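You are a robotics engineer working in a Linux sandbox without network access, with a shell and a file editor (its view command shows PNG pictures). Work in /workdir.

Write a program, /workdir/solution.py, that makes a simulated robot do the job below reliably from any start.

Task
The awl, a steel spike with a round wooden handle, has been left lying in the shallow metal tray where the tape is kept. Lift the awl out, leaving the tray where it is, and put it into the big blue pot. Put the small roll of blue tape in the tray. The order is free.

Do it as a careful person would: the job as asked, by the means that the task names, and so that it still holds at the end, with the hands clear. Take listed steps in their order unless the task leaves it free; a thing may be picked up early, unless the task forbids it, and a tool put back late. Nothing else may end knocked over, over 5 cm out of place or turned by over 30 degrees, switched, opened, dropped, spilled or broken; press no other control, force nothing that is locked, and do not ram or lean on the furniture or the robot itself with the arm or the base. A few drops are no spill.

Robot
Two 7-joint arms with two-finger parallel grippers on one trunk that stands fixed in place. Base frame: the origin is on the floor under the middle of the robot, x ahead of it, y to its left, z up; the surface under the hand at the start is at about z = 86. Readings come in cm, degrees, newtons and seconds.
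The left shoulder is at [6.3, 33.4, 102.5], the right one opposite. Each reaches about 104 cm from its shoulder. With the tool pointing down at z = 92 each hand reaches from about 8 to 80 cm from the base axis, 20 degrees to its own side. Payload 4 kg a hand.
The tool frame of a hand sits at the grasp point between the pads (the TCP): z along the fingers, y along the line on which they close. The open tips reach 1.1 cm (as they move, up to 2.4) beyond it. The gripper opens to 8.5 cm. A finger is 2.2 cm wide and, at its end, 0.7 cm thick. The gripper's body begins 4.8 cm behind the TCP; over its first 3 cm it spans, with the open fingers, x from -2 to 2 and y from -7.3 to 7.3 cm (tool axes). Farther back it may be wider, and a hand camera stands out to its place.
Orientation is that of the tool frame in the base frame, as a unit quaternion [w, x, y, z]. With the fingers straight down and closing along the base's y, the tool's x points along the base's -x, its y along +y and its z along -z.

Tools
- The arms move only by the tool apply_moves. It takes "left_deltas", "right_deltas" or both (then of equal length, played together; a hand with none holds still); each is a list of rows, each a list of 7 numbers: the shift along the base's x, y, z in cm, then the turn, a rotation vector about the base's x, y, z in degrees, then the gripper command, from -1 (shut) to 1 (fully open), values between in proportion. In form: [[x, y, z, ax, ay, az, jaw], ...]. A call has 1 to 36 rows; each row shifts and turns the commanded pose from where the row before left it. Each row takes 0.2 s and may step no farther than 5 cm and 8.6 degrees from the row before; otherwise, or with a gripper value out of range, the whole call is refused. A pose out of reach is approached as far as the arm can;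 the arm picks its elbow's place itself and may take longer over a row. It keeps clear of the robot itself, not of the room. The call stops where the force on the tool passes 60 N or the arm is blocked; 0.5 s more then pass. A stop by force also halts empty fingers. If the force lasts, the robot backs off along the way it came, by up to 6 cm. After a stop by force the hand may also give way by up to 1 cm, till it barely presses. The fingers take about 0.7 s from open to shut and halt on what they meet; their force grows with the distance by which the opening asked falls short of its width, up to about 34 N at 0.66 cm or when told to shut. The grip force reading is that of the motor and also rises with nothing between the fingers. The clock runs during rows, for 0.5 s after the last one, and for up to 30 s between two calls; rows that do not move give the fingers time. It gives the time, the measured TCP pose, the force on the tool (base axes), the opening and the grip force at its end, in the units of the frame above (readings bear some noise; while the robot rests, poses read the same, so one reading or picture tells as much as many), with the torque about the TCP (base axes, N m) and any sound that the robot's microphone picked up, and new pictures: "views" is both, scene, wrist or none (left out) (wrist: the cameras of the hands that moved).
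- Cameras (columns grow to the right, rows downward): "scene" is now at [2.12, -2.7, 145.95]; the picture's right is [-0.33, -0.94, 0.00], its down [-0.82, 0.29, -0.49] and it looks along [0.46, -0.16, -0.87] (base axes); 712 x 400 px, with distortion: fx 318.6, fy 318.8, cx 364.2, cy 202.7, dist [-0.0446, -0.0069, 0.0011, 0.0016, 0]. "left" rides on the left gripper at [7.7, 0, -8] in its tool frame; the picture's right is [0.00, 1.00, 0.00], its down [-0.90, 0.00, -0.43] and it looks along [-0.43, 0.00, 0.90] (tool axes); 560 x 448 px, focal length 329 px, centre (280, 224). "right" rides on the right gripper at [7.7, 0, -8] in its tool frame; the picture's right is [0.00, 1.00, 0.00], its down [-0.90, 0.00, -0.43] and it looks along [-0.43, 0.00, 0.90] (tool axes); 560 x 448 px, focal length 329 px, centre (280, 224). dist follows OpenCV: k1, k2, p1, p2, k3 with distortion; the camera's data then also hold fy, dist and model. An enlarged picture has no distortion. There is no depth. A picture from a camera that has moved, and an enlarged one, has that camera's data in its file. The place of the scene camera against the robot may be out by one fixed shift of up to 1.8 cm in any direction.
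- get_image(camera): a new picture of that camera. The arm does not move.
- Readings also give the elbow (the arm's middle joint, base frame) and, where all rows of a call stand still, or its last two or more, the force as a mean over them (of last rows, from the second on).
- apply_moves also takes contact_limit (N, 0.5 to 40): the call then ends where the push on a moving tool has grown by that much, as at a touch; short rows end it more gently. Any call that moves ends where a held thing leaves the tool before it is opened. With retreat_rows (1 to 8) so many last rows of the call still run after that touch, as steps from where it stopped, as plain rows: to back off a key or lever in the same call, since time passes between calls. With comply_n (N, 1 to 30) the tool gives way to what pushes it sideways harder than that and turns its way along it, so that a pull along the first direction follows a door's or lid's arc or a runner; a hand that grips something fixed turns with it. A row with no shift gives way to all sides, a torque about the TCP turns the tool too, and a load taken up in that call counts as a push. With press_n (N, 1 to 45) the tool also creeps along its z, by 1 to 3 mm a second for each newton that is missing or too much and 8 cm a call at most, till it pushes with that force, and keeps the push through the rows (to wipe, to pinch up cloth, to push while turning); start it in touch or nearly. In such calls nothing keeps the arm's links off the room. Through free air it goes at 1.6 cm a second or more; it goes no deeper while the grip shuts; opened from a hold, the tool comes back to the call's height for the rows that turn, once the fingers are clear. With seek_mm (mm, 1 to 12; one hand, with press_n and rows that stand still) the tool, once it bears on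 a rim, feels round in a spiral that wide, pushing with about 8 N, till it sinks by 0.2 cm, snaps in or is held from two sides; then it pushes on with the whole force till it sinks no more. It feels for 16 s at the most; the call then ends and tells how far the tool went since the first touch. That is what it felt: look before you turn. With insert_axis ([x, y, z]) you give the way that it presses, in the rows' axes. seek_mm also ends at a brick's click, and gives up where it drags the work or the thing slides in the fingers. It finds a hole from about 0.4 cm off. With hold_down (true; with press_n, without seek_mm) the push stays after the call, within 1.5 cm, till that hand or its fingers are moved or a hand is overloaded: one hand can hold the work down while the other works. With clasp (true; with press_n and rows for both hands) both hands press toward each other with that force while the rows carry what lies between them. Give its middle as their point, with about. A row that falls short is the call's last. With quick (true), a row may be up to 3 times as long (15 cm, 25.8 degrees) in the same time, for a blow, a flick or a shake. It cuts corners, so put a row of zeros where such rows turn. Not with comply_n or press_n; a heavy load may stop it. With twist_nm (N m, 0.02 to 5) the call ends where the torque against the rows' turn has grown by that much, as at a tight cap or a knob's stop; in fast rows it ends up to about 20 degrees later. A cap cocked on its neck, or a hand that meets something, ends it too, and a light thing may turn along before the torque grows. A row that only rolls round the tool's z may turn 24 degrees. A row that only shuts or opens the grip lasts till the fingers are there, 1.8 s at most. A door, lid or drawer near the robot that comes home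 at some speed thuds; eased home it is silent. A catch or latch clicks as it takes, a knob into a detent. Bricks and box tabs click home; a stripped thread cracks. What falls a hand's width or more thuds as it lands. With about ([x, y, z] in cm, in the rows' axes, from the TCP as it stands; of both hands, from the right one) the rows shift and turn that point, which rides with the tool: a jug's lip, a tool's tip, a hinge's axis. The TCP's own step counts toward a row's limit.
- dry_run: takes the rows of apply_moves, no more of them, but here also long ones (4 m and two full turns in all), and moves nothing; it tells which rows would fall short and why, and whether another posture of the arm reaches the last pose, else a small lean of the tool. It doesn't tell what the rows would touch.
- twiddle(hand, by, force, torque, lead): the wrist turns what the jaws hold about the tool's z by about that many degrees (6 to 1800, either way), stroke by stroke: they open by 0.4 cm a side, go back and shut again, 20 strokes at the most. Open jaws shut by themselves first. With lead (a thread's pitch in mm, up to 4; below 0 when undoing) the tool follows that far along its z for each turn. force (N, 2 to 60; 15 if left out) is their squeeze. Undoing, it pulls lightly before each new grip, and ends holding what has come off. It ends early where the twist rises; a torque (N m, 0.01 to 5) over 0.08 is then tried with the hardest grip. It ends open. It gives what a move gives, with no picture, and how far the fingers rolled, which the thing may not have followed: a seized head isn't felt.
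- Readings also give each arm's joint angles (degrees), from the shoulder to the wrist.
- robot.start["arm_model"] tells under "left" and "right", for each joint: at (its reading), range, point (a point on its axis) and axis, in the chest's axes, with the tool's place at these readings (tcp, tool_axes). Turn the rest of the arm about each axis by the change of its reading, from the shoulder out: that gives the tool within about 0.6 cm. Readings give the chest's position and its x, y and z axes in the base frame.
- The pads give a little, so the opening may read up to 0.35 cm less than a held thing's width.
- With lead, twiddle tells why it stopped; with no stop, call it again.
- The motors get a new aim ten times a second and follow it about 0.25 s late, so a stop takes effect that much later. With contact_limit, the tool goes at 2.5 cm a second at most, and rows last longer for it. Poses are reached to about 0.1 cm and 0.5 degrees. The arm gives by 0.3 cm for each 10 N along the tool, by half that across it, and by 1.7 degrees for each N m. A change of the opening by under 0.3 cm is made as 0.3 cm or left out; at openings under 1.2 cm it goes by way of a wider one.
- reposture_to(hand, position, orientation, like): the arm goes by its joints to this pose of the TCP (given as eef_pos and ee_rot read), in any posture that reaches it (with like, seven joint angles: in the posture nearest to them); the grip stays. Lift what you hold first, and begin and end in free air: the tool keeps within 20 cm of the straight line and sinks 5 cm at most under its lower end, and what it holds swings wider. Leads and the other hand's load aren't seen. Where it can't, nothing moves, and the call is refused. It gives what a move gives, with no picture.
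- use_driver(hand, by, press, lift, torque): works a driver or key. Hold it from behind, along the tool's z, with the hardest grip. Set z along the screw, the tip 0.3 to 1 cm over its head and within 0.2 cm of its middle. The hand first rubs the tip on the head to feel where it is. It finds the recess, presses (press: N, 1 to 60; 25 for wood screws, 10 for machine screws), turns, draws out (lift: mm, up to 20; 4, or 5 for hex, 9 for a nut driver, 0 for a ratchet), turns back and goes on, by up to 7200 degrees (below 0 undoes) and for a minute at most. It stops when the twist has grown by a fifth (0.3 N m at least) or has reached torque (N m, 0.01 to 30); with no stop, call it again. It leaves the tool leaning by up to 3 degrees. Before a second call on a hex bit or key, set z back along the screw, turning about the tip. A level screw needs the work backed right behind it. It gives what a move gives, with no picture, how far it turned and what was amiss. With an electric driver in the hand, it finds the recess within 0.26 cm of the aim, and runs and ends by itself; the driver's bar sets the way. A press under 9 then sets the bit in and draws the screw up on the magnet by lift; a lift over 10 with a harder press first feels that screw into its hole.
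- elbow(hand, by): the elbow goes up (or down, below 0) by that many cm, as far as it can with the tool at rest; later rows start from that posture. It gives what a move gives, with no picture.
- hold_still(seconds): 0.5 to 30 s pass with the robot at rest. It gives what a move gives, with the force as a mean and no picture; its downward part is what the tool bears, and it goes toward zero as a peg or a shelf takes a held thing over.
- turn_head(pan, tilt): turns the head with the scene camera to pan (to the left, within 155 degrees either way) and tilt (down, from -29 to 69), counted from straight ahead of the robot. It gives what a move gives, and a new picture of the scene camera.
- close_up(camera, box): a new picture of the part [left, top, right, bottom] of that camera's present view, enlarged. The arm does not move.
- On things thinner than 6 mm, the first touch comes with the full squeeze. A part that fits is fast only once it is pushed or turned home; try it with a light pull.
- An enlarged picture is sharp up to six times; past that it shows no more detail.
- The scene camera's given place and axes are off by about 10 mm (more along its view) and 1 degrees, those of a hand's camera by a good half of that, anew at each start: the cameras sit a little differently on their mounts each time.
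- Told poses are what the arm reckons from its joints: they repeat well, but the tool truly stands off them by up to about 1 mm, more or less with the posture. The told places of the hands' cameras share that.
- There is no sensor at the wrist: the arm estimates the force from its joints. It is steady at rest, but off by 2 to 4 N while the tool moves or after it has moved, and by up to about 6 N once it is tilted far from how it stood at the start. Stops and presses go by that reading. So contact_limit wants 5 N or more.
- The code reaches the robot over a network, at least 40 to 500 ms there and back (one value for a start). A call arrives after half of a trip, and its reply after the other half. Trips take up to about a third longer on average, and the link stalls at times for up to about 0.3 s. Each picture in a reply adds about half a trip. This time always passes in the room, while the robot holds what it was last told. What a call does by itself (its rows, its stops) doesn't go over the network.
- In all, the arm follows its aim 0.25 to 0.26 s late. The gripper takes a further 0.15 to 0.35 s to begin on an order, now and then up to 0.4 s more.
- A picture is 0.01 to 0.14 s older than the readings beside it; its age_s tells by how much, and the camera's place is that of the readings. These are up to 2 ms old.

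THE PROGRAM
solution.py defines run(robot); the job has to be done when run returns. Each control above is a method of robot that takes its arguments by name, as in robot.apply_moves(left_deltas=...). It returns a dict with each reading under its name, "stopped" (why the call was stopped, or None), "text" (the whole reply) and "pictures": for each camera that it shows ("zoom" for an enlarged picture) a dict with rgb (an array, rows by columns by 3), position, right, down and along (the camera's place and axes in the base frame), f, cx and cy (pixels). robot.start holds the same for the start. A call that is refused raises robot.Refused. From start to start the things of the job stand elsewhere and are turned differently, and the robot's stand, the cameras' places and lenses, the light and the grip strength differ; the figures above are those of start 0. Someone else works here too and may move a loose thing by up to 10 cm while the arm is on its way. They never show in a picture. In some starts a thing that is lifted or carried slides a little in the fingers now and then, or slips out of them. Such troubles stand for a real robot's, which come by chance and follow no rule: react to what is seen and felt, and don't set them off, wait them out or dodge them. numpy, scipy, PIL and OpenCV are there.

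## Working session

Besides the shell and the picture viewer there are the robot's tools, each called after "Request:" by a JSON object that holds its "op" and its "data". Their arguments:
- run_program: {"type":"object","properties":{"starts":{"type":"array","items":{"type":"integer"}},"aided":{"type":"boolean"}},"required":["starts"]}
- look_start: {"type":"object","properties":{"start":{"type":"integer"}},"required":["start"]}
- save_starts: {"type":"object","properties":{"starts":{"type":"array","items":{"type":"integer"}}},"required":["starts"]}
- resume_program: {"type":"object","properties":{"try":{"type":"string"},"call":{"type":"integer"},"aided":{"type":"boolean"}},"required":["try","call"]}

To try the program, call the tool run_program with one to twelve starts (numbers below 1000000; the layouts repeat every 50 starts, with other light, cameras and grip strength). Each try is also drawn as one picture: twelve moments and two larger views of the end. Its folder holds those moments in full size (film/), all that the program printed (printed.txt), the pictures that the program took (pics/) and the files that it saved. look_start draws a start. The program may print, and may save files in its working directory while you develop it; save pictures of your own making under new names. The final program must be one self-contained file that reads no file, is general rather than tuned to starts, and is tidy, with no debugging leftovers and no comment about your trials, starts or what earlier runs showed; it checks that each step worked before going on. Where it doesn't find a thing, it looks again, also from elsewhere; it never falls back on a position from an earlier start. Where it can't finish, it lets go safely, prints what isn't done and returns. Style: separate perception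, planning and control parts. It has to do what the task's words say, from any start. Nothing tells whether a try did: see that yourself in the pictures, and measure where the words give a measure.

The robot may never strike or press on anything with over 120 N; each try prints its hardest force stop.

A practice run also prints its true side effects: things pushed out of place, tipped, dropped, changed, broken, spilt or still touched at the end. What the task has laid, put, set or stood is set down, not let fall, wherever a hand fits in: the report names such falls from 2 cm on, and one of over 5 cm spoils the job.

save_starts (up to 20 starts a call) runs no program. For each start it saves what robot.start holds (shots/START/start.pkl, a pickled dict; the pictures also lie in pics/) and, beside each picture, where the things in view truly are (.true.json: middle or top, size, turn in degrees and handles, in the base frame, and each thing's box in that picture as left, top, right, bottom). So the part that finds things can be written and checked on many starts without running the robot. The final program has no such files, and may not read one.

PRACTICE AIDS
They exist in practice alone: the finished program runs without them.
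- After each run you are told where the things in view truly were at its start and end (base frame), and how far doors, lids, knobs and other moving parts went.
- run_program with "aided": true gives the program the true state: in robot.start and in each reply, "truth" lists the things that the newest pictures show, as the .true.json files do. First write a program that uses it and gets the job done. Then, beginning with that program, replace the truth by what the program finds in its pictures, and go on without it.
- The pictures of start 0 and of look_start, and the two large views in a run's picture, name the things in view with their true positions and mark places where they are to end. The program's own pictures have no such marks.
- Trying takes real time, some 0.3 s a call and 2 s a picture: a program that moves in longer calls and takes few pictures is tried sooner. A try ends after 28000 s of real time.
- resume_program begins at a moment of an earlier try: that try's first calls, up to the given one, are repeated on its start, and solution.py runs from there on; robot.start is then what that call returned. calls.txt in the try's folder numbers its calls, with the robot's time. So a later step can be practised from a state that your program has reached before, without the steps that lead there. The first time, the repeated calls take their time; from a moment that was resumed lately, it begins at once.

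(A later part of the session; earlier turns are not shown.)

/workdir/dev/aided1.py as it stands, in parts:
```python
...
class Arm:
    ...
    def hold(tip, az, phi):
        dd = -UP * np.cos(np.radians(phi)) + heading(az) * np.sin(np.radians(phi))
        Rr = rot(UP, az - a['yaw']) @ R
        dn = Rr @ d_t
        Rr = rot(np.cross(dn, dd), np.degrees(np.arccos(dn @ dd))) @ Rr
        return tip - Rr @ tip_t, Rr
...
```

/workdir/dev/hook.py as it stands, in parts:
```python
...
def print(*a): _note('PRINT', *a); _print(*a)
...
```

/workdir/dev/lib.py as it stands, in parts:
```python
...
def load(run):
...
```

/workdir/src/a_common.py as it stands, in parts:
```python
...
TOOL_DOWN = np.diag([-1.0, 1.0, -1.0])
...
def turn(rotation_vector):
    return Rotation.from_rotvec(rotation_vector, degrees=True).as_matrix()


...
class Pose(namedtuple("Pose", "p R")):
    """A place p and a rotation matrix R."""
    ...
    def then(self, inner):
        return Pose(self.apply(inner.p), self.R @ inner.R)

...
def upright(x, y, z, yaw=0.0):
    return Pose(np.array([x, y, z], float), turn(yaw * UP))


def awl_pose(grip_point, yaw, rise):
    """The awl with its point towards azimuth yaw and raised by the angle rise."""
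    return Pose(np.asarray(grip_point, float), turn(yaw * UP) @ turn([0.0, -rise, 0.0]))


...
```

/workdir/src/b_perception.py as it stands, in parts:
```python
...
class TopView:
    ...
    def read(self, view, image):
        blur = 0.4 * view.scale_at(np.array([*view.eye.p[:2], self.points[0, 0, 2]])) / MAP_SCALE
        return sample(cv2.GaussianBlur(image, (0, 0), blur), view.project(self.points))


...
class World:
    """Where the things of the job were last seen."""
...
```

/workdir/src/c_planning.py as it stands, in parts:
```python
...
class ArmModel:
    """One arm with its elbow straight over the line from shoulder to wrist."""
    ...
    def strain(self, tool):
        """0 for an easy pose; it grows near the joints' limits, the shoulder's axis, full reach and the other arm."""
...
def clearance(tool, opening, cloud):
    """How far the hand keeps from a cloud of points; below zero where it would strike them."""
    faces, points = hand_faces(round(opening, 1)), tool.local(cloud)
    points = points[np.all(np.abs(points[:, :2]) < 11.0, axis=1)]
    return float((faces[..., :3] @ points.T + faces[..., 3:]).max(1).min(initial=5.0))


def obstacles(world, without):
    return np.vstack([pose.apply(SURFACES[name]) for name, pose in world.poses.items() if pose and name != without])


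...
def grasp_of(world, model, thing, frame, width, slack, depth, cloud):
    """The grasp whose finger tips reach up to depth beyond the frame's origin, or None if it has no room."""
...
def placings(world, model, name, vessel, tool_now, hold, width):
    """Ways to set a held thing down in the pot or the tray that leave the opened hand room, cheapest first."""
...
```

```bash
cd /workdir && cat src/c_planning.py src/d_control.py
```

```text
# ======================================================================================
# Planning
# ======================================================================================

LOOK_HEIGHT = 17.0  # of the TCP over the bench, to look and to travel: the fingers clear the pot
HOVER_HEIGHT = 3.5  # over a grasp, for the last look
CARRY_HEIGHT = 4.8
FLOOR_GAP = 0.15  # left under the finger tips
RELEASE_SLACK = 1.0
MOST_STRAIN = 8.0
Grasp = namedtuple("Grasp", "cost tool opening width hold")  # hold: the thing's pose in the tool frame
Placing = namedtuple("Placing", "cost thing tool stages")  # stages: the shifts from which, in turn, it is approached


class ArmModel:
    """One arm with its elbow straight over the line from shoulder to wrist."""

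    def __init__(self, start, side):
        model = start["arm_model"][side]
        points = np.array(model["point"])
        self.sign = 1.0 if side == "left" else -1.0
        self.shoulder = np.array([*points[0, :2], points[1, 2]]) + start["chest position"]
        self.upper, self.fore, self.hand = np.linalg.norm(np.diff([*points[[1, 3, 5]], model["tcp"]], axis=0), axis=1)
        self.limits = np.array(model["range"])

    def wrist(self, tool):
        return tool.p - self.hand * tool.R[:, 2] - self.shoulder

    def joints(self, tool):
        wrist = self.wrist(tool)
        span, upper, fore = np.linalg.norm(wrist), self.upper, self.fore
        bend, lift = np.degrees(np.arccos(np.clip([(span ** 2 - upper ** 2 - fore ** 2) / (2 * upper * fore),
                                                   (span ** 2 + upper ** 2 - fore ** 2) / (2 * upper * span)], -1, 1)))
        pitch = angle_between(UP, wrist) - lift
        R = (turn(azimuth(wrist) * UP) @ turn([0.0, pitch + bend, 0.0])).T @ tool.R * [-1.0, -1.0, 1.0]
        roll, flex, spin = azimuth(R[:, 2]), angle_between(UP, R[:, 2]), azimuth([-R[2, 0], R[2, 1]])
        return np.array([-self.sign * azimuth(wrist), pitch, 0.0, bend, self.sign * roll, flex, self.sign * spin])

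    def strain(self, tool):
        """0 for an easy pose; it grows near the joints' limits, the shoulder's axis, full reach and the other arm."""
        joints, wrist = self.joints(tool), self.wrist(tool)
        across = max(-self.sign * tool.p[1], -self.sign * (wrist + self.shoulder)[1])
        room = np.minimum(joints - self.limits[:, 0], self.limits[:, 1] - joints) / [60, 40, 40, 30, 60, 25, 60]
        room = np.append(room, [(np.linalg.norm(wrist[:2]) - 10.0) / 15.0,
                                (self.upper + self.fore - np.linalg.norm(wrist)) / 3.0, (22.0 - across) / 10.0])
        return float(np.sum((2.0 * np.maximum(1.0 - room, 0.0)) ** 3) / 2.0)

    def unwound(self, tool):
        """The tool's lean and yaw, with the yaw counted so that the wrist can turn straight from one to another."""
        lean, yaw = lean_and_yaw(tool)
        middle = azimuth(self.wrist(tool)) + 180.0 * self.sign
        return np.append(lean, middle + wrap(yaw - middle))

    def between(self, start, end, step, turn_step, about=(0.0, 0.0, 0.0)):
        """Poses up to end, in which the tool's point about goes straight."""
        first, change = self.unwound(start), self.unwound(end) - self.unwound(start)
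        line = np.array([start.apply(about), end.apply(about)])
        length = np.linalg.norm(line[1] - line[0]) + np.radians(np.linalg.norm(change)) * np.linalg.norm(about)
        count = int(max(length / step, 1.15 * np.linalg.norm(change) / turn_step)) + 1
        poses = []
        for share in np.arange(1, count + 1) / count:
            angles = first + share * change
            R = turn(angles[:3]) @ turn(angles[3] * UP) @ TOOL_DOWN
            poses.append(Pose(line[0] + share * (line[1] - line[0]) - R @ about, R))
        return poses

    def easy_yaw(self, point):
        return azimuth(point - self.shoulder) + 130.0 * self.sign


@lru_cache(maxsize=None)
def hand_faces(opening):
    return np.array([ConvexHull(part, qhull_options="QJ").equations for part in hand_parts(opening)])


def clearance(tool, opening, cloud):
    """How far the hand keeps from a cloud of points; below zero where it would strike them."""
    faces, points = hand_faces(round(opening, 1)), tool.local(cloud)
    points = points[np.all(np.abs(points[:, :2]) < 11.0, axis=1)]
    return float((faces[..., :3] @ points.T + faces[..., 3:]).max(1).min(initial=5.0))


def obstacles(world, without):
    return np.vstack([pose.apply(SURFACES[name]) for name, pose in world.poses.items() if pose and name != without])


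def floor_gap(world, tool, opening):
    """The height of the hand's lowest corner over the bench or the tray's floor."""
    corners = tool.apply(hand_parts(round(opening, 1)))
    return float(np.min(corners[..., 2] - world.bench_z - TRAY_FLOOR * world.over_tray(corners)))


def tightness(room, wanted):
    """The cost of having less room than wanted."""
    return 3.0 * max(1.0 - room / wanted, 0.0) ** 2


def cheapest_first(options):
    return sorted(options, key=lambda option: option.cost)


def look_pose(world, point, yaw, height=LOOK_HEIGHT):
    return pointing_down([*point[:2], world.bench_z + height], yaw)


def approach(world, tool):
    """The two poses over a grasp from which the thing is looked at."""
    return [look_pose(world, tool.p, lean_and_yaw(tool)[1]), tool.shifted(HOVER_HEIGHT * UP)]


def park_pose(model, bench_z):
    return pointing_down([30.0, 44.0 * model.sign, bench_z + 28.0], 130.0 * model.sign)


def calibration_poses(model, bench_z):
    poses = []
    for y, height, yaw, lean in ((24.0, 26.0, 50.0, 20.0), (28.0, 24.0, 140.0, -12.0)):
        tool = pointing_down([38.0, y * model.sign, bench_z + height], yaw * model.sign)
        poses.append(tool.then(Pose(np.zeros(3), turn([0.0, lean, 0.0]))))
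    return poses


def grasp_of(world, model, thing, frame, width, slack, depth, cloud):
    """The grasp whose finger tips reach up to depth beyond the frame's origin, or None if it has no room."""
    tool = frame.shifted((depth - finger_reach(width)) * frame.R[:, 2])
    lack = max(FLOOR_GAP - floor_gap(world, tool, width), 0.0) / max(-frame.R[2, 2], 0.1)
    tool = tool.shifted(-lack * frame.R[:, 2])
    opening = min(width + 2.0 * slack, FULL_OPENING)
    hold = tool.inverse().then(thing)
    off_centre = abs(hold.p[1])
    room = min(clearance(tool, opening, cloud), (opening - width) / 2.0 - off_centre)
    if depth - lack < 0.3 or room < 0.1:
        return None
    cost = tightness(room, 1.0) + tightness(depth - lack, 0.9) + max(map(model.strain, [*approach(world, tool), tool]))
    return Grasp(cost, tool, opening, width, hold.shifted([0.0, -hold.p[1], 0.0]))


def level_across(direction):
    return unit(np.cross(UP, direction))


def awl_grasps(world, model):
    """Ways to take the awl: best by its thick part, the hand leaning towards the butt; else nearer the ferrule."""
    awl, cloud = world.poses["awl"], obstacles(world, "awl")
    along = awl.R[:, 0]
    level = Pose(awl.p, np.column_stack([along, level_across(along), np.cross(along, level_across(along))]))
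    grasps = []
    for station, lean, roll, flip in product((0.0, -1.0, 2.2, 4.3), (13.0, 24.0, 0.0), (0.0, -15.0, 15.0, -30.0, 30.0), (0.0, 180.0)):
        rolled = level.then(Pose(np.zeros(3), turn([roll, 0.0, 0.0])))
        frame = rolled.then(Pose(np.array([station, 0.0, 0.0]), turn([0.0, -lean, 0.0]) @ turn(flip * UP) @ TOOL_DOWN))
        if model.strain(frame) > MOST_STRAIN:
            continue
        width = 2.0 * handle_radius(np.clip(0.25, station - 1.0, station + 1.0))
        for slack, bias in ((1.2, 0.0), (0.55, 0.0), (0.55, 0.2), (0.55, -0.2), (0.35, 0.0)):
            grasp = grasp_of(world, model, rolled, frame.shifted(bias * rolled.R[:, 1]), width, slack, 1.3, cloud)
            if grasp:
                oddness = abs(lean - 13.0) / 20.0 + abs(roll) / 20.0 + flip / 180.0 + 0.5 * abs(station) + 6.0 * (station > 1.0)
                grasps.append(grasp._replace(cost=grasp.cost + oddness))
    return grasps


def tape_grasps(world, model, views):
    """Ways to take the tape across its outside, the fingers coming down on bare bench."""
    tape, cloud = world.poses["tape"], obstacles(world, "tape")
    normal = tape.R[:, 2] * (1.0 if tape.R[2, 2] >= 0.0 else -1.0)
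    tilt = swing(UP, normal) if angle_between(UP, normal) > 6.0 else np.zeros(3)
    footprint = np.array(list(product(np.linspace(-1.4, 1.4, 5), np.linspace(3.9, 6.0, 4), [0.0])))
    grasps = []
    for yaw, lean in product(range(0, 360, 15), (0.0, -10.0, 10.0, -25.0, 25.0, -45.0, 45.0)):
        thing = Pose(tape.p, turn(tilt) @ turn(yaw * UP))
        frame = thing.then(Pose(np.zeros(3), turn([0.0, lean, 0.0]) @ TOOL_DOWN))
        slant = angle_between(-UP, frame.R[:, 2])
        if slant > 50.0 or model.strain(frame) > MOST_STRAIN:
            continue
        ground = upright(*tape.p[:2], world.bench_z, yaw)
        clutter = max(roughness(views, ground.apply(footprint * [1.0, side, 1.0])) for side in (1.0, -1.0))
        for slack in (1.15, 0.5):
            grasp = grasp_of(world, model, thing, frame, 2.0 * TAPE_RADIUS, slack, 1.2, cloud)
            if grasp:
                grasps.append(grasp._replace(cost=grasp.cost + (slant + abs(lean)) / 15.0 + 8.0 * max(clutter - 0.15, 0.0)))
    return grasps


def spots_in_pot(pot, yaw_now):
    """The awl standing aslant, its point just over the floor and its butt close to the rim; as (cost, pose)."""
    for slant in (38.0, 32.0, 26.0):
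        rest = awl_pose(np.zeros(3), 0.0, slant - 90.0)
        rest = rest.shifted(-rest.apply([AWL_POINT, 0.0, 0.0]))
        offset = -rest.apply(HANDLE_POINTS)[:, 0].min() - (POT_RADIUS - POT_WALL - 0.5)
        for yaw in range(0, 360, 15):
            yield (abs(wrap(yaw - yaw_now)) / 90.0 + (38.0 - slant) / 12.0,
                   upright(*pot.p, yaw).then(rest.shifted([offset, 0.0, POT_FLOOR + 0.35])))


def spots_in_tray(tray, name):
    """The tape flat in the middle, or the awl lengthwise with its spike on the rim; as (cost, pose)."""
    if name == "tape":
        for yaw, skew in product((90.0, 270.0), (0.0, -15.0, 15.0)):
            yield abs(skew) / 10.0, tray.then(upright(0.0, 0.0, TRAY_FLOOR + TAPE_HEIGHT / 2.0, yaw + skew))
    else:
        for yaw in (0.0, 180.0):
            yield 0.0, tray.then(awl_pose((TRAY_FLOOR + AWL_RADIUS) * UP - heading(yaw), yaw, 7.2))


def placings(world, model, name, vessel, tool_now, hold, width):
    """Ways to set a held thing down in the pot or the tray that leave the opened hand room, cheapest first."""
    if vessel == "pot":
        spots = spots_in_pot(world.poses["pot"], azimuth(tool_now.then(hold).R[:, 0]))
    else:
        spots = spots_in_tray(world.poses["tray"], name)
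    cloud, opening, found = obstacles(world, name), width + RELEASE_SLACK, []
    for cost, thing in spots:
        tool = thing.then(hold.inverse())
        strain = model.strain(tool)
        room = clearance(tool, opening, cloud) if strain < MOST_STRAIN else 0.0
        if room > 0.1 and floor_gap(world, tool, width) > -0.3:
            stages = [3.5 * UP - heading(azimuth(thing.R[:, 0])), np.zeros(3)] if vessel == "pot" else [-0.15 * UP]
            found.append(Placing(cost + tightness(room, 0.8) + strain, thing, tool, stages))
    return cheapest_first(found)


def droop_arc(awl):
    """Where the point of a held awl would pass if it slid a little and swung down."""
    return [awl.p + (AWL_POINT + 0.7) * unit((1.0 - share) * awl.R[:, 0] - share * UP) for share in np.linspace(0, 1, 7)]


def carrying_way(world, model, tool, name, hold, placing):
    """From here to straight above a placing: low, but wherever it nears the pot too high to catch on it."""
    load = np.vstack([hold.apply(SURFACES[name]), *hand_parts(FULL_OPENING)])
    end = placing.tool.shifted(placing.stages[0])
    lowest = load[end.apply(load)[:, 2].argmin()]
    end = end.shifted((world.bench_z + CARRY_HEIGHT - end.apply(lowest)[2]) * UP)
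    pot, way = world.poses["pot"], []
    for pose in [tool] + model.between(tool, end, 2.0, 6.0, lowest):
        points = pose.apply(load)
        lift = max(world.bench_z + CARRY_HEIGHT - points[:, 2].min(), 0.0)
        if pot:
            points = pot.local(np.vstack([points, *(droop_arc(pose.then(hold)) if name == "awl" else [])]))
            distance = np.maximum(np.linalg.norm(points[:, :2], axis=1) - POT_RADIUS - 2.0, 0.0)
            lift = max(lift, np.max(POT_HEIGHT + 1.0 - 2.0 * distance - points[:, 2]))
        way.append(pose.shifted(lift * UP))
    return way


# ======================================================================================
# Control
# ======================================================================================

HEAD_HOME = (0.0, 52.0)
TOUCH_FORCE = 7.0
MOST_ROWS = 36
Load = namedtuple("Load", "name hold trail")  # hold: its pose in the tool frame; trail: the tool's poses since the grasp


class Setback(Exception):
    """A step did not work."""


class Rig:
    """The robot, its latest readings and its cameras."""

    def __init__(self, robot):
        self.robot, self.readings = robot, dict(robot.start)
        self.bench_z = NOMINAL_BENCH_Z
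        self.cameras = {"scene": Camera(3.0), "left": Camera(1.0), "right": Camera(1.0)}
        self.arms = {side: Arm(self, side) for side in ("left", "right")}

    def call(self, control, **arguments):
        try:
            reply = getattr(self.robot, control)(**arguments)
        except self.robot.Refused as refusal:
            raise Setback(f"{control} was refused: {refusal}") from refusal
        self.readings.update(reply)
        return reply

    def view(self, name, reply):
        if name in self.arms:
            screens = self.arms[name].solids[:6]
        else:
            screens = np.concatenate([arm.solids for arm in self.arms.values()])
        return View(reply["pictures"].get("zoom") or reply["pictures"][name], self.cameras[name], self.bench_z, screens)

    def look(self, *names):
        return [self.view(name, self.call("get_image", camera=name)) for name in names]

    def zoom(self, head_view, point, reach):
        """An enlarged head view of what lies within reach of a point."""
        half, size = reach * head_view.scale_at(point), np.array(head_view.clear.shape[::-1])
        middle = np.clip(head_view.project(point), half, size - half)
        box = [int(edge) for edge in (*(middle - half), *(middle + half))]
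        return self.view("scene", self.call("close_up", camera="scene", box=box))

    def turn_head(self, pan, tilt):
        return self.view("scene", self.call("turn_head", pan=pan, tilt=tilt))


class Arm:
    """One arm: every motion is checked, and a failed one raises Setback."""

    def __init__(self, rig, side):
        self.rig, self.side = rig, side
        self.model = ArmModel(rig.readings, side)
        self.asked_opening = FULL_OPENING
        self.load = None

    @property
    def tool(self):
        w, x, y, z = self.rig.readings[f"{self.side}_ee_rot"]
        return Pose(np.array(self.rig.readings[f"{self.side}_eef_pos"], float), Rotation.from_quat([x, y, z, w]).as_matrix())

    @property
    def opening(self):
        return float(self.rig.readings[f"{self.side}_gripper_width"])

    @property
    def yaw(self):
        return lean_and_yaw(self.tool)[1]

    @property
    def solids(self):
        return self.tool.apply(hand_parts(round(self.opening, 1)))

    def is_at(self, pose):
        return self.tool.is_near(pose, 0.6, 3.0)

    def rows(self, way, step, turn_step):
        poses = [self.tool]
        for pose in way:
            poses += self.model.between(poses[-1], pose, step, turn_step)
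        jaw = 2.0 * self.asked_opening / FULL_OPENING - 1.0
        return [[*map(float, b.p - a.p), *map(float, turn_vector(b.R @ a.R.T)), jaw] for a, b in zip(poses, poses[1:])]

    def can_follow(self, way):
        rows = self.rows(way[::-(len(way) // 12 + 1)][::-1], 25.0, 45.0)[:MOST_ROWS]
        return "fall short" not in self.rig.call("dry_run", **{f"{self.side}_deltas": rows})["text"]

    def play(self, rows, **options):
        """Play rows; tells whether they ran to their end."""
        for first in range(0, len(rows), MOST_ROWS):
            reply = self.rig.call("apply_moves", **{f"{self.side}_deltas": rows[first:first + MOST_ROWS]}, **options)
            if self.load and ("left the tool" in (reply["stopped"] or "") or self.opening < 0.6):
                name, self.load = self.load.name, None
                raise Setback(f"the {name} slipped out of the fingers")
            if reply["stopped"]:
                return False
        return True

    def move(self, *way, step=3.0):
        finished = self.play(self.rows(way, step, 7.0))
        if self.load:
            self.load.trail.extend(way[:np.argmin([np.linalg.norm(pose.p - self.tool.p) for pose in way]) + 1])
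        if not (finished and self.is_at(way[-1])):
            raise Setback(f"the {self.side} hand did not get where it was sent")

    def feel_towards(self, pose, step=0.4):
        """Go gently to pose, stopping at a touch; gives how far short of it the hand ends."""
        self.play(self.rows([pose], step, 3.0), contact_limit=TOUCH_FORCE)
        return float(np.linalg.norm(pose.p - self.tool.p))

    def set_opening(self, opening):
        self.asked_opening = float(np.clip(opening, 0.0, FULL_OPENING))
        self.play([[0.0] * 6 + [2.0 * self.asked_opening / FULL_OPENING - 1.0]] * 3)

    def release(self, opening):
        self.load = None
        self.set_opening(opening)
        if self.opening < opening - 0.5:
            raise Setback("the fingers did not open")

    def put_back(self):
        """Take the load back along the way it came and set it down where it was."""
        origin, *trail = self.load.trail
        self.move(*trail[::-1], origin.shifted(2.5 * UP), step=2.0)
        self.feel_towards(origin)
        self.release(self.opening + RELEASE_SLACK)

    def reposture(self, pose):
        """Go by the joints to a high pose, with the elbow up and room to turn either way."""
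        x, y, z, w = Rotation.from_matrix(pose.R).as_quat()
        self.rig.call("reposture_to", hand=self.side, position=pose.p.tolist(), orientation=[*map(float, (w, x, y, z))],
                      like=self.model.joints(pose).tolist())
        if not self.is_at(pose):
            raise Setback(f"the {self.side} arm did not change its posture")

    def rise(self):
        """Come straight up out of whatever the hand is in, to the height of travel."""
        tool, height = self.tool, self.rig.bench_z + LOOK_HEIGHT
        if tool.p[2] < height - 0.5:
            clear = tool.shifted(min(4.0, height - tool.p[2]) * UP)
            self.move(clear, pointing_down([*tool.p[:2], height], self.yaw), step=2.0)

    def travel(self, pose):
        """Take the empty hand to a high pose, and open it on the way."""
        self.rise()
        self.asked_opening = FULL_OPENING
        if self.can_follow([pose]):
            self.move(pose, step=4.0)
        else:
            high = self.rig.bench_z + LOOK_HEIGHT + 8.0
            self.move(self.tool.shifted(max(high - self.tool.p[2], 0.0) * UP))
            self.reposture(pose.shifted(max(high - pose.p[2], 0.0) * UP))
            self.move(pose)

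    @property
    def is_parked(self):
        return self.is_at(park_pose(self.model, self.rig.bench_z))

    def park(self):
        if not self.is_parked:
            self.travel(park_pose(self.model, self.rig.bench_z))
```

```bash
cd /workdir && cat src/e_job.py; cat dev/build.sh dev/hook.py dev/lib.py dev/a13.py dev/sum.py
```

```text
# ======================================================================================
# The job
# ======================================================================================

ATTEMPTS = 7
DESTINATIONS = {"awl": "pot", "tape": "tray"}
OTHER_HEAD_ANGLES = ((-30.0, 58.0), (30.0, 58.0))
SEARCH_SPOTS = [np.array([x, y, 0.0]) for y, x in product((-12.0, -36.0, 12.0, 36.0), (33.0, 53.0))]


class Job:
    def __init__(self, robot):
        self.rig = Rig(robot)
        self.world = World(self.rig.bench_z)
        self.lost_near = []
        self.failed_grasps = []

    # ---- Looking --------------------------------------------------------------------------

    def get_ready(self):
        """Calibrate the cameras while the arms go to their parking places."""
        views = self.rig.look(*self.rig.arms)
        for side, arm in self.rig.arms.items():
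            first, second = calibration_poses(arm.model, self.rig.bench_z)
            arm.reposture(first)
            views += self.rig.look(side)
            arm.move(second, step=4.0)
            views += self.rig.look(side)
            arm.park()
        views.append(self.rig.turn_head(*HEAD_HOME))
        self.rig.bench_z, agreeing = calibrate(views)
        self.world.bench_z = self.rig.bench_z
        if min(agreeing.values()) < 100:
            raise Setback("the cameras' views of the bench do not agree")

    def bring_up(self, arm, pose):
        """Take one hand to a high pose, with the other out of its way."""
        for other in self.rig.arms.values():
            if other is not arm:
                other.park()
        arm.travel(pose)

    def look_down_at(self, point, towards):
        """A view of a point from above, by the hand nearest to the point towards if that is easy for it."""
        poses = {arm: look_pose(self.world, point, arm.model.easy_yaw(point), LOOK_HEIGHT + 6.0)
                 for arm in self.rig.arms.values()}
        arm = min(poses, key=lambda arm: arm.model.strain(poses[arm])
                  + flat_distance((point + towards) / 2.0, arm.model.shoulder) / 10.0)
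        self.bring_up(arm, poses[arm])
        return self.rig.look(arm.side)

    def search(self, name, views):
        """Find a thing in these views or else from other places, the likely ones first."""
        def shows_at(spot):
            return self.world.observe(name, self.look_down_at(spot, spot))

        def shows_from(head_angles):
            view = self.rig.turn_head(*head_angles)
            self.rig.turn_head(*HEAD_HOME)
            return self.world.observe(name, [view])

        last = self.world.poses[name]
        likely = ([last.p] if last else []) + self.lost_near
        if not (self.world.observe(name, views) or any(map(shows_at, likely))
                or any(map(shows_from, OTHER_HEAD_ANGLES)) or any(map(shows_at, SEARCH_SPOTS))):
            raise Setback(f"the {name} was not found")

    def search_awl(self, views):
        """Find the awl with a hand camera, going first where it is likely; tells whether it is in the pot."""
        world = self.world
        if world.sees_awl_in_pot(views):
            return True
        glimpse = find_awl(views, world.bench_z, None)
        likely = ([glimpse.pose.p] if glimpse else []) + self.lost_near + [world.poses["tray"].p, world.poses["pot"].p]
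        for spot in likely + SEARCH_SPOTS:
            close = self.look_down_at(spot, world.poses["pot"].p)
            if world.sees_awl_in_pot(close):
                return True
            if world.observe("awl", close):
                return False
        raise Setback("the awl was not found")

    def survey(self, *needed):
        """With both hands out of the way, find the things needed and note the others that show."""
        for arm in self.rig.arms.values():
            arm.park()
        views = self.rig.look("scene")
        for name in ("pot", "tray", "tape"):
            if name in needed:
                self.search(name, views)
            else:
                self.world.observe(name, views)
        return views

    def follow(self, arm, name):
        """Look at a thing again from head and hand, and at the hand's load; gives the thing's shift and the views."""
        before = self.world.poses[name]
        for _ in range(3):
            views = self.rig.look("scene", arm.side)
            if arm.load:
                self.locate_load(arm, *views)
            if self.world.observe(name, views):
                return self.world.poses[name].p - before.p, views
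        raise Setback(f"the {name} went out of sight")

    def locate_load(self, arm, head_view, hand_view):
        """See how the load sits in the fingers now, and screen off what it hides."""
        name, expected = arm.load.name, arm.tool.then(arm.load.hold)
        fit = find_in_hand(self.rig.zoom(head_view, expected.p - 3.0 * UP, 11.0), hand_view, name, expected)
        if fit:
            arm.load = arm.load._replace(hold=arm.tool.inverse().then(fit.pose))
        for view in (head_view, hand_view):
            view.hide(arm.tool.then(arm.load.hold).apply(HANDLE_POINTS if name == "awl" else TAPE_POINTS))

    # ---- Taking ---------------------------------------------------------------------------

    def grasps(self, arm, name, views):
        """The arm's best few grasps of a thing, counting in earlier failures and the cost of placing it afterwards."""
        world, model = self.world, arm.model

        def with_failures(grasp):
            alike = [other is arm and grasp.tool.is_near(tool, 1.0, 20.0) for other, tool in self.failed_grasps]
            return grasp._replace(cost=grasp.cost + 3.0 * sum(alike))

        def with_placing(grasp):
            onward = placings(world, model, name, DESTINATIONS[name], grasp.tool, grasp.hold, grasp.width)
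            turning = abs(model.unwound(grasp.tool)[3] - model.unwound(arm.tool)[3])
            return grasp._replace(cost=grasp.cost + turning / 200.0 + (onward[0].cost if onward else 10.0))

        options = awl_grasps(world, model) if name == "awl" else tape_grasps(world, model, views)
        return cheapest_first(map(with_placing, cheapest_first(map(with_failures, options))[:8]))

    def choose_arm(self, name, views):
        options = [(grasp.cost + flat_distance(grasp.tool.p, arm.model.shoulder) / 30.0, arm, grasp)
                   for arm in self.rig.arms.values() for grasp in self.grasps(arm, name, views)[:1]]
        if not options:
            raise Setback(f"there is no room to take the {name}")
        return min(options, key=lambda option: option[0])[1:]

    def hover(self, arm, grasp, name):
        """Bring an open hand just over a thing, looking twice; gives the grasp, or None if the thing has moved."""
        self.bring_up(arm, approach(self.world, grasp.tool)[0])
        shift, views = self.follow(arm, name)
        if np.linalg.norm(shift) > 3.0:
            return None, views
        self.world.observe("tray", views)
        grasp = next((grasp for grasp in self.grasps(arm, name, views)
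                      if arm.can_follow([*approach(self.world, grasp.tool), grasp.tool])), None)
        if grasp is None:
            raise Setback(f"the {name} is out of reach")
        arm.asked_opening = grasp.opening
        arm.move(*approach(self.world, grasp.tool))
        shift, views = self.follow(arm, name)
        if np.linalg.norm(shift[:2]) > 0.5:
            return None, views
        return grasp._replace(tool=grasp.tool.shifted(shift * [1.0, 1.0, 0.0])), views

    def grip(self, arm, grasp, name):
        arm.move(grasp.tool.shifted((HOVER_HEIGHT - 0.5) * UP))
        if arm.feel_towards(grasp.tool) > 0.6:
            raise Setback(f"the fingers met something on their way to the {name}")
        arm.set_opening(0.0)
        if abs(arm.opening - grasp.width) > 0.55:
            arm.release(grasp.opening)
            raise Setback(f"the fingers missed the {name}")
        arm.load = Load(name, grasp.hold.shifted(arm.tool.local(grasp.tool.p) * [1.0, 0.0, 1.0]), [arm.tool])
        self.world.poses[name] = None

    def take(self, name, views):
        """Pick a thing up, following it if it is moved meanwhile; gives the arm that holds it."""
        for _ in range(6):
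            arm, planned = self.choose_arm(name, views)
            grasp = None
            try:
                grasp, views = self.hover(arm, planned, name)
                if grasp:
                    self.grip(arm, grasp, name)
            except Setback:
                self.failed_grasps.append((arm, (grasp or planned).tool))
                raise
            if arm.load:
                arm.move(arm.tool.shifted(CARRY_HEIGHT * UP), step=1.5)
                return arm
        raise Setback(f"the {name} did not stay in one place")

    # ---- Setting down ---------------------------------------------------------------------

    def plan_set_down(self, arm, vessel):
        """A placing that the arm can reach and the way to straight above it, or None."""
        name, hold = arm.load.name, arm.load.hold
        for placing in placings(self.world, arm.model, name, vessel, arm.tool, hold, arm.opening)[:6]:
            way = carrying_way(self.world, arm.model, arm.tool, name, hold, placing)
            if arm.can_follow([*way, placing.tool]):
                return placing, way
        return None

    def lower(self, arm, vessel, placing):
        """Go down in stages, looking before each; tells whether the load has come to its place."""
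        thing, tool = placing.thing, placing.tool
        for number, stage in enumerate(placing.stages):
            thing = thing.shifted(self.follow(arm, vessel)[0])
            aimed, tool = tool, thing.then(arm.load.hold.inverse())
            if not tool.is_near(aimed, 1.0, 8.0):
                return False
            target = tool.shifted(stage)
            if number == 0:
                arm.move(target.shifted((arm.tool.p[2] - target.p[2]) * UP))
            if arm.feel_towards(target) > (2.0 if number else 0.8):
                return False
        return True

    def set_down(self, arm, vessel):
        """Set the load down in the pot or the tray; tells whether that can be done as it is held."""
        for _ in range(6):
            plan = self.plan_set_down(arm, vessel)
            if plan is None:
                return False
            placing, way = plan
            arm.move(*way, step=2.5)
            if self.lower(arm, vessel, placing):
                arm.release(arm.opening + RELEASE_SLACK)
                arm.move(arm.tool.shifted(-3.0 * arm.tool.R[:, 2]), step=1.5)
                return True
            arm.move(arm.tool.shifted((way[-1].p[2] - arm.tool.p[2]) * UP), step=1.5)
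        raise Setback(f"the {arm.load.name} would not go into the {vessel}")

    # ---- The steps ------------------------------------------------------------------------

    def awl_into_pot(self):
        views = self.survey("pot", "tray")
        if not self.search_awl(views):
            arm = self.take("awl", views)
            if not self.set_down(arm, "pot"):
                self.set_down(arm, "tray")
                raise Setback("the awl had to be laid down for a better grip")
            if not self.world.sees_awl_in_pot(self.look_down_at(self.world.poses["pot"].p, arm.model.shoulder)):
                raise Setback("the awl does not show in the pot")
        self.world.poses["awl"] = None

    def tape_into_tray(self):
        world = self.world
        views = self.survey("tray", "tape")
        if world.poses["awl"] and world.over_tray(world.poses["awl"].p):
            raise Setback("the awl is still in the tray")
        tray, tape = world.poses["tray"].p, world.poses["tape"].p
        if world.over_tray(tape, TAPE_RADIUS) and world.sees_tape_in_tray(self.look_down_at(tape, tape)):
            return
        arm = self.take("tape", views)
        if not self.set_down(arm, "tray"):
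            raise Setback("the tray is out of reach")
        if not world.sees_tape_in_tray(self.look_down_at(tray, arm.model.shoulder)):
            raise Setback("the tape does not lie flat in the tray")

    def clear_hands(self):
        """Put back what is held and park both hands."""
        for arm in self.rig.arms.values():
            if arm.load:
                arm.put_back()
            arm.park()

    def persist(self, step):
        """Try a step until it works; gives None then, else what went wrong last."""
        trouble, self.lost_near, self.failed_grasps = None, [], []
        for _ in range(ATTEMPTS):
            try:
                if trouble:
                    print(f"Trying again: {trouble}.")
                    self.clear_hands()
                step()
                return None
            except Setback as setback:
                trouble = str(setback)
                self.lost_near = [arm.tool.p for arm in self.rig.arms.values() if not arm.is_parked]
        return trouble


def run(robot):
    job = Job(robot)
    unready = job.persist(job.get_ready)
    troubles = {"the awl is not in the pot": unready or job.persist(job.awl_into_pot),
                "the tape is not in the tray": unready or job.persist(job.tape_into_tray),
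                "the hands are not clear": job.persist(job.clear_hands)}
    for what, trouble in troubles.items():
        if trouble:
            print(f"Not done: {what} ({trouble}).")
    if not any(troubles.values()):
        print("Done: the awl is in the pot and the tape lies in the tray.")
#!/bin/sh
cd /workdir; cat src/[a-e]_*.py "$@" > solution.py; python3 -m py_compile solution.py && rm -rf __pycache__ && wc -l solution.py


# ---- development hook ----
import pickle, sys, traceback, time as _time
_LOG, _NOTES = [], []
def _note(*a): _NOTES.append((len(_LOG), ' '.join(str(x) for x in a)))
_call = Rig.call
def _logged(self, control, **arguments):
    stack = [f.name for f in traceback.extract_stack()[:-1] if f.name not in ('run', '_run', '<module>', '<listcomp>', '<genexpr>', 'persist', 'play', '_logged', 'w')]
    k = max([i for i, n in enumerate(stack) if n in ('get_ready', 'awl_into_pot', 'tape_into_tray', 'clear_hands')] or [0])
    try: reply = _call(self, control, **arguments)
    except Setback as e: _note('REFUSED', control, e); raise
    _LOG.append(dict(control=control, args=arguments, stack=stack[k:], reply=reply, readings={k: v for k, v in self.readings.items() if k not in ('pictures', 'text', 'truth')}))
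    return reply
Rig.call = _logged
def _f(p): return np.round(p, 2).tolist()
def _spy_finder(name, finder):
    def w(views, z, expected):
        t = _time.process_time(); fit = finder(views, z, expected)
        _note('find', name, len(views), fit and (_f(fit.pose.p), 'x', _f(fit.pose.R[:, 2 if name == 'tape' else 0]), 's%.2f v%.2f' % fit[1:]), '%.1fs' % (_time.process_time() - t)); return fit
    return w
for _n in list(World.FINDERS): World.FINDERS[_n] = _spy_finder(_n, World.FINDERS[_n])
_fih = find_in_hand
def find_in_hand(head, view, name, expected):
    fit = _fih(head, view, name, expected); e = fit and expected.inverse().then(fit.pose)
    _note('in hand', name, fit and (_f(fit.pose.apply([4.0 * (name == 'awl'), 0, 0])), 'shift', _f(e.p), 'turn', np.round(turn_vector(e.R)).tolist(), 's%.2f v%.2f' % fit[1:])); return fit
_cal = calibrate
def calibrate(views):
    out = _cal(views); _note('cal', round(out[0], 2), list(out[1].values())); return out
_print = print
def print(*a): _note('PRINT', *a); _print(*a)
_Job = Job
class Job(_Job):
    def __init__(self, robot): super().__init__(robot); globals()['_JOB'] = self
_run = run
def run(robot):
    try: _run(robot)
    finally:
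        pickle.dump(dict(start=robot.start, log=_LOG, notes=_NOTES, z=_JOB.rig.bench_z, cams={c: (v.mount, v.bench_colour) for c, v in _JOB.rig.cameras.items()}), open('log.pkl', 'wb'))
import pickle,glob,numpy as np,cv2,time,sys
for _f in sorted(glob.glob('/workdir/src/[a-e]_*.py')): exec(compile(open(_f).read(),_f,'exec'))
def tool_of(r,side):
    w,x,y,z=r[side+'_ee_rot']; return Pose(np.array(r[side+'_eef_pos'],float),Rotation.from_quat([x,y,z,w]).as_matrix())
def mkview(r,c,cams,z=86.0):
    parts=lambda s,n:list(tool_of(r,s).apply(hand_parts(r[s+'_gripper_width'])[:n]))
    return View(r['pictures'][c],cams[c],z,parts('left',10)+parts('right',10) if c=='scene' else parts(c,6))
def truth(r): return {t['name']:t for t in r.get('truth',[]) if 'centre' in t}
def draw(view,items,zoom=1):
    im=np.clip(view.rgb*(0.6+0.4*view.clear[...,None]),0,255).astype('u1')[...,::-1].copy()
    if zoom!=1: im=cv2.resize(im,None,fx=zoom,fy=zoom)
    for pose,pts in items:
        P,_=outline(view,pose,pts)
        for u in view.project(pose.apply(P)): cv2.circle(im,tuple(np.round((u+.5)*zoom-.5).astype(int)),1,(0,255,0),-1)
        if pts is HANDLE_POINTS:
            for u in view.project(pose.apply(SPIKE_POINTS[::3])): cv2.circle(im,tuple(np.round((u+.5)*zoom-.5).astype(int)),1,(0,0,255),-1)
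    return im
def tile(ims,nc,out='/workdir/dev/t.png'):
    h=max(i.shape[0] for i in ims); w=max(i.shape[1] for i in ims); M=np.zeros((h*((len(ims)+nc-1)//nc),w*nc,3),'u1')
    for k,i in enumerate(ims): M[k//nc*h:k//nc*h+i.shape[0],k%nc*w:k%nc*w+i.shape[1]]=i
    cv2.imwrite(out,M)
def cm(a,lo,hi): return cv2.applyColorMap(np.clip((a-lo)/(hi-lo)*255,0,255).astype('u1'),cv2.COLORMAP_TURBO)
def show_edges(v,pose,contours_of,size=400,span=9,maps=()):
    c=v.project(pose.apply([3,0,0]) if contours_of is awl_contours else pose.p); k=size/(2*span*v.scale_at(pose.p)); k=max(k,1.6)
    M=np.array([[k,0,size/2-k*c[0]],[0,k,size/2-k*c[1]]]); out=[]
    for base in [np.clip(v.rgb*(0.7+0.3*v.clear[...,None])*1.3,0,255).astype('u1')[...,::-1].copy()]+list(maps):
        im=cv2.warpAffine(base,M,(size,size))
        for con in contours_of(v,pose):
            e=find_edges(v,pose,con,0); u=v.project(pose.apply(con.points)); m=((u-e.pixels)*con.normals).sum(1)
            for p,f,s,mm in zip(u,e.found,e.seen,m):
                col=(128,128,128) if not s else (0,0,255) if not f else (0,255,0) if abs(mm)<1.2+0.06*v.scale_at(pose.p) else (0,255,255)
                cv2.circle(im,tuple(np.round(M@[*p,1]).astype(int)),1,col,-1)
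        out.append(im)
    return out
def load(run):
    D=pickle.load(open(f'/workdir/runs/{run}/log.pkl','rb'))
    cams={}
    for c,(m,col) in D['cams'].items():
        cams[c]=Camera(1.0); cams[c].mount=m; cams[c].bench_colour=col
    D['cams']=cams
    def view(i):
        e=D['log'][i-1]; r=dict(e['readings']); r['pictures']=e['reply']['pictures']; c=list(r['pictures'])[0]
        if c=='zoom': c=e['args']['camera']; r['pictures']={c:r['pictures']['zoom']}
        return mkview(r,c,cams,D['z'])
    D['view']=view; D['truth']=lambda i: truth(D['log'][i-1]['reply']); D['tool']=lambda i,s: tool_of(D['log'][i-1]['readings'],s)
    return D
def raw(D,i):
    return np.ascontiguousarray(list(D['log'][i-1]['reply']['pictures'].values())[0]['rgb'][...,::-1])
exec(open('/workdir/dev/lib.py').read())
import json
np.set_printoptions(suppress=True,precision=2,linewidth=200)
D=load('010_start10'); m=ArmModel(D['start'],'right')
pots=[(24.8,-38.6,34,0),(38.2,-21.5,34,0),(34.1,-46.5,34,0),(48.2,-27,39,5),(53.7,-35.2,44,5),(43.4,-16.6,44,5),(30.5,-35,39,10),(30,-12,39,10),(50,-10,44,10)]
FLOOR_GAP=0.05
for lean in (13,6,0,-7):
    out=[]
    for px,py,tx,ty in pots:
        w=World(86.0); awl=awl_pose([tx+.6,ty+1.1,87.7],-91,7.2); w.poses.update(pot=upright(px,py,86),tray=upright(tx,ty,86,90),awl=awl)
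        frame=awl.then(Pose(np.array([0.25,0,0]),turn([0,-lean,0])@TOOL_DOWN))
        g=grasp_of(w,m,awl,frame,2.6,0.55,1.4,obstacles(w,'awl'))
        pl=placings(w,m,'awl','pot',g.tool,g.hold,2.6)[0]
        out.append('%.1f/%d/%.1f/%.1f'%(pl.cost,90+np.degrees(np.arcsin(pl.thing.R[2,0])),clearance(pl.tool,3.6,obstacles(w,'awl')),m.strain(pl.tool)))
    print(lean,g.hold.p,round(g.cost,2),*out)
import pickle,sys,glob,numpy as np
np.set_printoptions(suppress=True,precision=2,linewidth=200)
for run in sorted(sum([glob.glob(f'/workdir/runs/{a}*') for a in sys.argv[1:]],[]),key=lambda r:(r.split('_')[0],int(r.split('start')[1].split('_')[0]))):
    try: D=pickle.load(open(run+'/log.pkl','rb'))
    except Exception as e: print(run,'no log'); continue
    L=D['log']; out=[]
    for i,e in enumerate(L,1):
        r=e['reply']
        if r.get('stopped'): out.append(f"{i}:STOP({e['stack'][-2] if len(e['stack'])>1 else ''}) {r['stopped'][:50]}")
        if e['control']=='dry_run' and 'fall short' in r['text']: out.append(f'{i}:short')
        if e['control']=='reposture_to' and e['stack'][0]!='get_ready': out.append(f'{i}:reposture')
        if 'search' in e['stack'] and e['control'] in('turn_head','get_image'): out.append(f'{i}:search')
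    for n,t in D['notes']:
        if t.startswith(('PRINT T','PRINT N','REFUSED')): out.append(f'{n}:{t[6:70]}')
        if t.startswith('in hand') and 'None' in t: out.append(f'{n}:{t}')
        if t.startswith('in hand') and 'None' not in t:
            sh=eval(t.split("'shift', ")[1].split(']')[0]+']'); tu=eval(t.split("'turn', ")[1].split(']')[0]+']')
            if max(map(abs,sh))>0.45 or max(map(abs,tu))>4: out.append(f'{n}:slid {t.split()[2]} {sh} {tu}')
    sup={}
    for n,t in D['notes']:
        if t.startswith('find') and 'None' not in t:
            k=t.split()[1]; sup[k]=min(sup.get(k,9),float(t.split("'s")[1][:4]))
    print(run.split('/')[-1],len(L),'z%.2f'%D['z'],' '.join(f'{k}{v}' for k,v in sup.items()),'|','; '.join(sorted(out,key=lambda s:int(s.split(':')[0]))))
```

```bash
cd /workdir && sed -n 175,215p src/b_perception.py; ls runs | tail -30; cat dev/a11.py dev/a2.py
```

```text
        values = least_squares(lambda v: np.concatenate([gap.ravel() / tolerance for gap in gaps(v)] + [v / spread]),
                               values, loss="cauchy", x_scale=spread).x
    agreeing = dict.fromkeys(cameras, 0)
    for gap, (a, _, b, _) in zip(gaps(values), matches):
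        for camera in {a.camera, b.camera}:
            agreeing[camera] += int((np.linalg.norm(gap, axis=1) < 0.15).sum())
    return NOMINAL_BENCH_Z + values[-1], agreeing


# ---- Fitting a thing's outline to the edges in a picture --------------------------------

def outline(view, pose, points, count=80):
    """Evenly spaced points of a convex thing's outline (in its own frame), with their outward normals."""
    pixels = view.project(pose.apply(points))
    order = cv2.convexHull(pixels.astype(np.float32), returnPoints=False)[:, 0]
    order = np.append(order, order[0])
    sides = np.diff(pixels[order], axis=0)
    lengths = np.maximum(np.linalg.norm(sides, axis=1), 1e-6)
    ends = np.cumsum(lengths)
    along = (np.arange(count) + 0.5) / count * ends[-1]
    k = np.searchsorted(ends, along)
    share = ((ends[k] - along) / lengths[k])[:, None]
    normals = sides[k][:, ::-1] * [1.0, -1.0] / lengths[k, None]
    return share * points[order[k]] + (1.0 - share) * points[order[k + 1]], normals


def uncovered(view, pose, contour, *pieces):
    """The part of a contour that these convex pieces of the same thing leave in view."""
    hulls = [cv2.convexHull(view.project(pose.apply(piece)).astype(np.float32)) for piece in pieces]
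    keep = [all(cv2.pointPolygonTest(hull, pixel, False) < 0 for hull in hulls)
            for pixel in view.project(pose.apply(contour.points)).tolist()]
    return contour._replace(points=contour.points[keep], normals=contour.normals[keep])


def find_edges(view, pose, contour, reach):
    """Search across a contour for the fall in its image or, if it is a line, for the ridge."""
    pixels = view.project(pose.apply(contour.points))
    scale = min(view.scale_at(pose.p), 60.0)
    search, gap = max(3, round(reach * scale)), 2 + int((0.12 if contour.is_line else 0.05) * scale)
    offsets = np.arange(-search - gap - 1, search + gap + 2)
    tracks = pixels[:, None] + offsets[:, None] * contour.normals[:, None]
006_start2
006_start3
006_start4
006_start5
006_start6
006_start7
006_start8
006_start9
007_start5
008_start0
008_start1
008_start2
008_start3
008_start4
008_start6
008_start7
008_start8
009_start10
009_start11
009_start12
009_start13
009_start14
009_start15
009_start16
009_start17
009_start8
009_start9
010_start10
010_start12
010_start15
exec(open('/workdir/dev/a2.py').read().split("if __name__")[0])
for run in sorted(glob.glob('/workdir/runs/0[01][089]_*')):
    run=run.split('/')[-1]; D,L=inhand(run)
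    g=[(i,e) for i,e in enumerate(D['log'],1) if e['stack'][-1]=='set_opening' and 'release' not in e['stack']]
    s=' '.join('%s:z%.2f w%.2f f%.0f'%(e['stack'][0][:1],e['readings'][k+'_eef_pos'][2],e['readings'][k+'_gripper_width'],e['readings'][k+'_finger_force']) for i,e in g for k in ['left' if 'left_deltas' in e['args'] else 'right'])
    i,sd=L[0]; h=D['tool'](i,sd).inverse().then(awl_truth(D['truth'](i)['awl']))
    print(run,s,h.p,round(np.degrees(np.arctan2(h.R[2,0],h.R[0,0]))))
D=load('010_start12'); i=[i for i,e in enumerate(D['log'],1) if e['control']=='close_up']; p=D['log'][i[0]-1]['reply']['pictures']; print(i,p.keys(),{k:(v if k!='rgb' else v.shape) for k,v in p['zoom'].items()}); print({k:v for k,v in D['log'][i[0]-3]['reply']['pictures']['scene'].items() if k!='rgb'})
ims=[]
for k in i[:2]:
    v=D['view'](k); ims+=show_edges(v,awl_truth(D['truth'](k)['awl']),awl_contours,size=500,span=11,maps=[cm(v.woodiness,-.6,.6)])
tile(ims,2)
exec(open('/workdir/dev/lib.py').read())
np.set_printoptions(suppress=True,precision=2,linewidth=200)
def awl_truth(t,down=True):
    # centre, yaw, tilt -> pose of grip frame
    p=awl_pose([0,0,0],t['yaw'],-t['tilt'] if down else t['tilt']); return p.shifted(np.array(t['centre'])-p.apply([4.0,0,0]))
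def inhand(run):
    D=load(run); out=[]
    for i,e in enumerate(D['log'],1):
        if e['control']=='get_image' and e['args']['camera']!='scene' and 'lower' in e['stack'] and e['stack'][0]=='awl_into_pot' and 'awl' in D['truth'](i):
            out.append((i,e['args']['camera']))
    return D,out
if __name__=='__main__':
    ims=[]
    for run in sorted(glob.glob('/workdir/runs/008_*')):
        run=run.split('/')[-1]; D,L=inhand(run)
        for i,s in L:
            t=D['truth'](i)['awl']; P=awl_truth(t); h=D['tool'](i,s).inverse().then(P)
            n=[x for k,x in D['notes'] if k==i and x.startswith('in hand')]
            print(run,i,h.p,round(np.degrees(np.arctan2(h.R[2,0],h.R[0,0]))),t['tilt'],t['centre'],n[0][12:] if n else '')
        i,s=L[0]; v=D['view'](i); P=awl_truth(D['truth'](i)['awl']); ims+=show_edges(v,P,awl_contours,size=330,span=4.5,maps=[cm(v.woodiness,-.6,.6)])
    tile(ims,4)
```

```bash
cd /workdir && cat > dev/a13.py <<'EOF'
exec(open('/workdir/dev/lib.py').read())
np.set_printoptions(suppress=True,precision=2,linewidth=220)
D=load('010_start10'); m=ArmModel(D['start'],'right')
pots=[(24.8,-38.6,34,0),(38.2,-21.5,34,0),(34.1,-46.5,34,0),(48.2,-27,39,5),(53.7,-35.2,44,5),(43.4,-16.6,44,5),(30.5,-35,39,10),(30,-12,39,10),(50,-10,44,10)]
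for FLOOR_GAP in (0.15,0.05):
  for lean in (13,6,0,-7):
    out=[]
    for px,py,tx,ty in pots:
        w=World(86.0); awl=awl_pose([tx+.6,ty+1.1,87.7],-91,7.2); w.poses.update(pot=upright(px,py,86),tray=upright(tx,ty,86,90),awl=awl)
        frame=awl.then(Pose(np.array([0.25,0,0]),turn([0,-lean,0])@TOOL_DOWN))
        g=None
        for slack in (1.2,0.8,0.55):
            g=g or grasp_of(w,m,awl,frame,2.6,slack,1.4,obstacles(w,'awl'))
        if g is None: out.append('none'); continue
        pl=placings(w,m,'awl','pot',g.tool,g.hold,2.6)[0]
        out.append('%.1f/%d/%.1f/%.1f'%(pl.cost,90+np.degrees(np.arcsin(pl.thing.R[2,0])),clearance(pl.tool,3.6,obstacles(w,'awl')),m.strain(pl.tool)))
    print(FLOOR_GAP,lean,g and (g.hold.p,round(g.cost,2),g.opening,round(clearance(g.tool,g.opening,obstacles(w,'awl')),2)),*out)
EOF
python3 dev/a13.py
```

```text
0.15 13 (array([0.24, 0.  , 1.39]), np.float64(6.41), 3.7, 0.16) 1.7/37/0.5/1.3 0.5/37/0.5/0.1 1.0/38/0.5/0.2 0.5/37/0.5/0.0 0.5/37/0.5/0.0 0.5/37/0.5/0.0 1.1/37/0.5/0.6 0.9/37/0.5/0.2 0.4/37/0.5/0.0
0.15 6 (array([0.25, 0.  , 1.32]), 3.03, 3.7, 0.17) 2.3/37/0.4/1.7 0.9/37/0.4/0.3 1.4/38/0.4/0.5 0.7/37/0.4/0.1 0.7/37/0.4/0.1 0.7/37/0.4/0.1 1.6/37/0.4/1.0 1.3/37/0.4/0.4 0.6/37/0.4/0.0
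0.15 0 (array([0.25, 0.  , 1.25]), 2.27, 3.7, 0.15) 2.8/37/0.4/2.0 1.4/37/0.4/0.6 1.8/37/0.4/0.9 1.0/37/0.4/0.2 0.9/37/0.4/0.1 1.1/37/0.4/0.3 2.1/37/0.4/1.3 1.8/37/0.4/0.7 0.9/37/0.4/0.1
0.15 -7 (array([0.25, 0.  , 1.15]), 2.08, 3.7, 0.17) 4.3/37/0.2/2.4 3.0/37/0.2/0.9 3.2/37/0.2/1.2 2.3/37/0.2/0.4 2.1/37/0.2/0.2 2.5/37/0.2/0.6 3.7/37/0.2/1.8 3.4/37/0.2/1.1 2.1/37/0.2/0.2
0.05 13 None none none none none none none none none none
0.05 6 None none none none none none none none none none
0.05 0 None none none none none none none none none none
0.05 -7 None none none none none none none none none none
```

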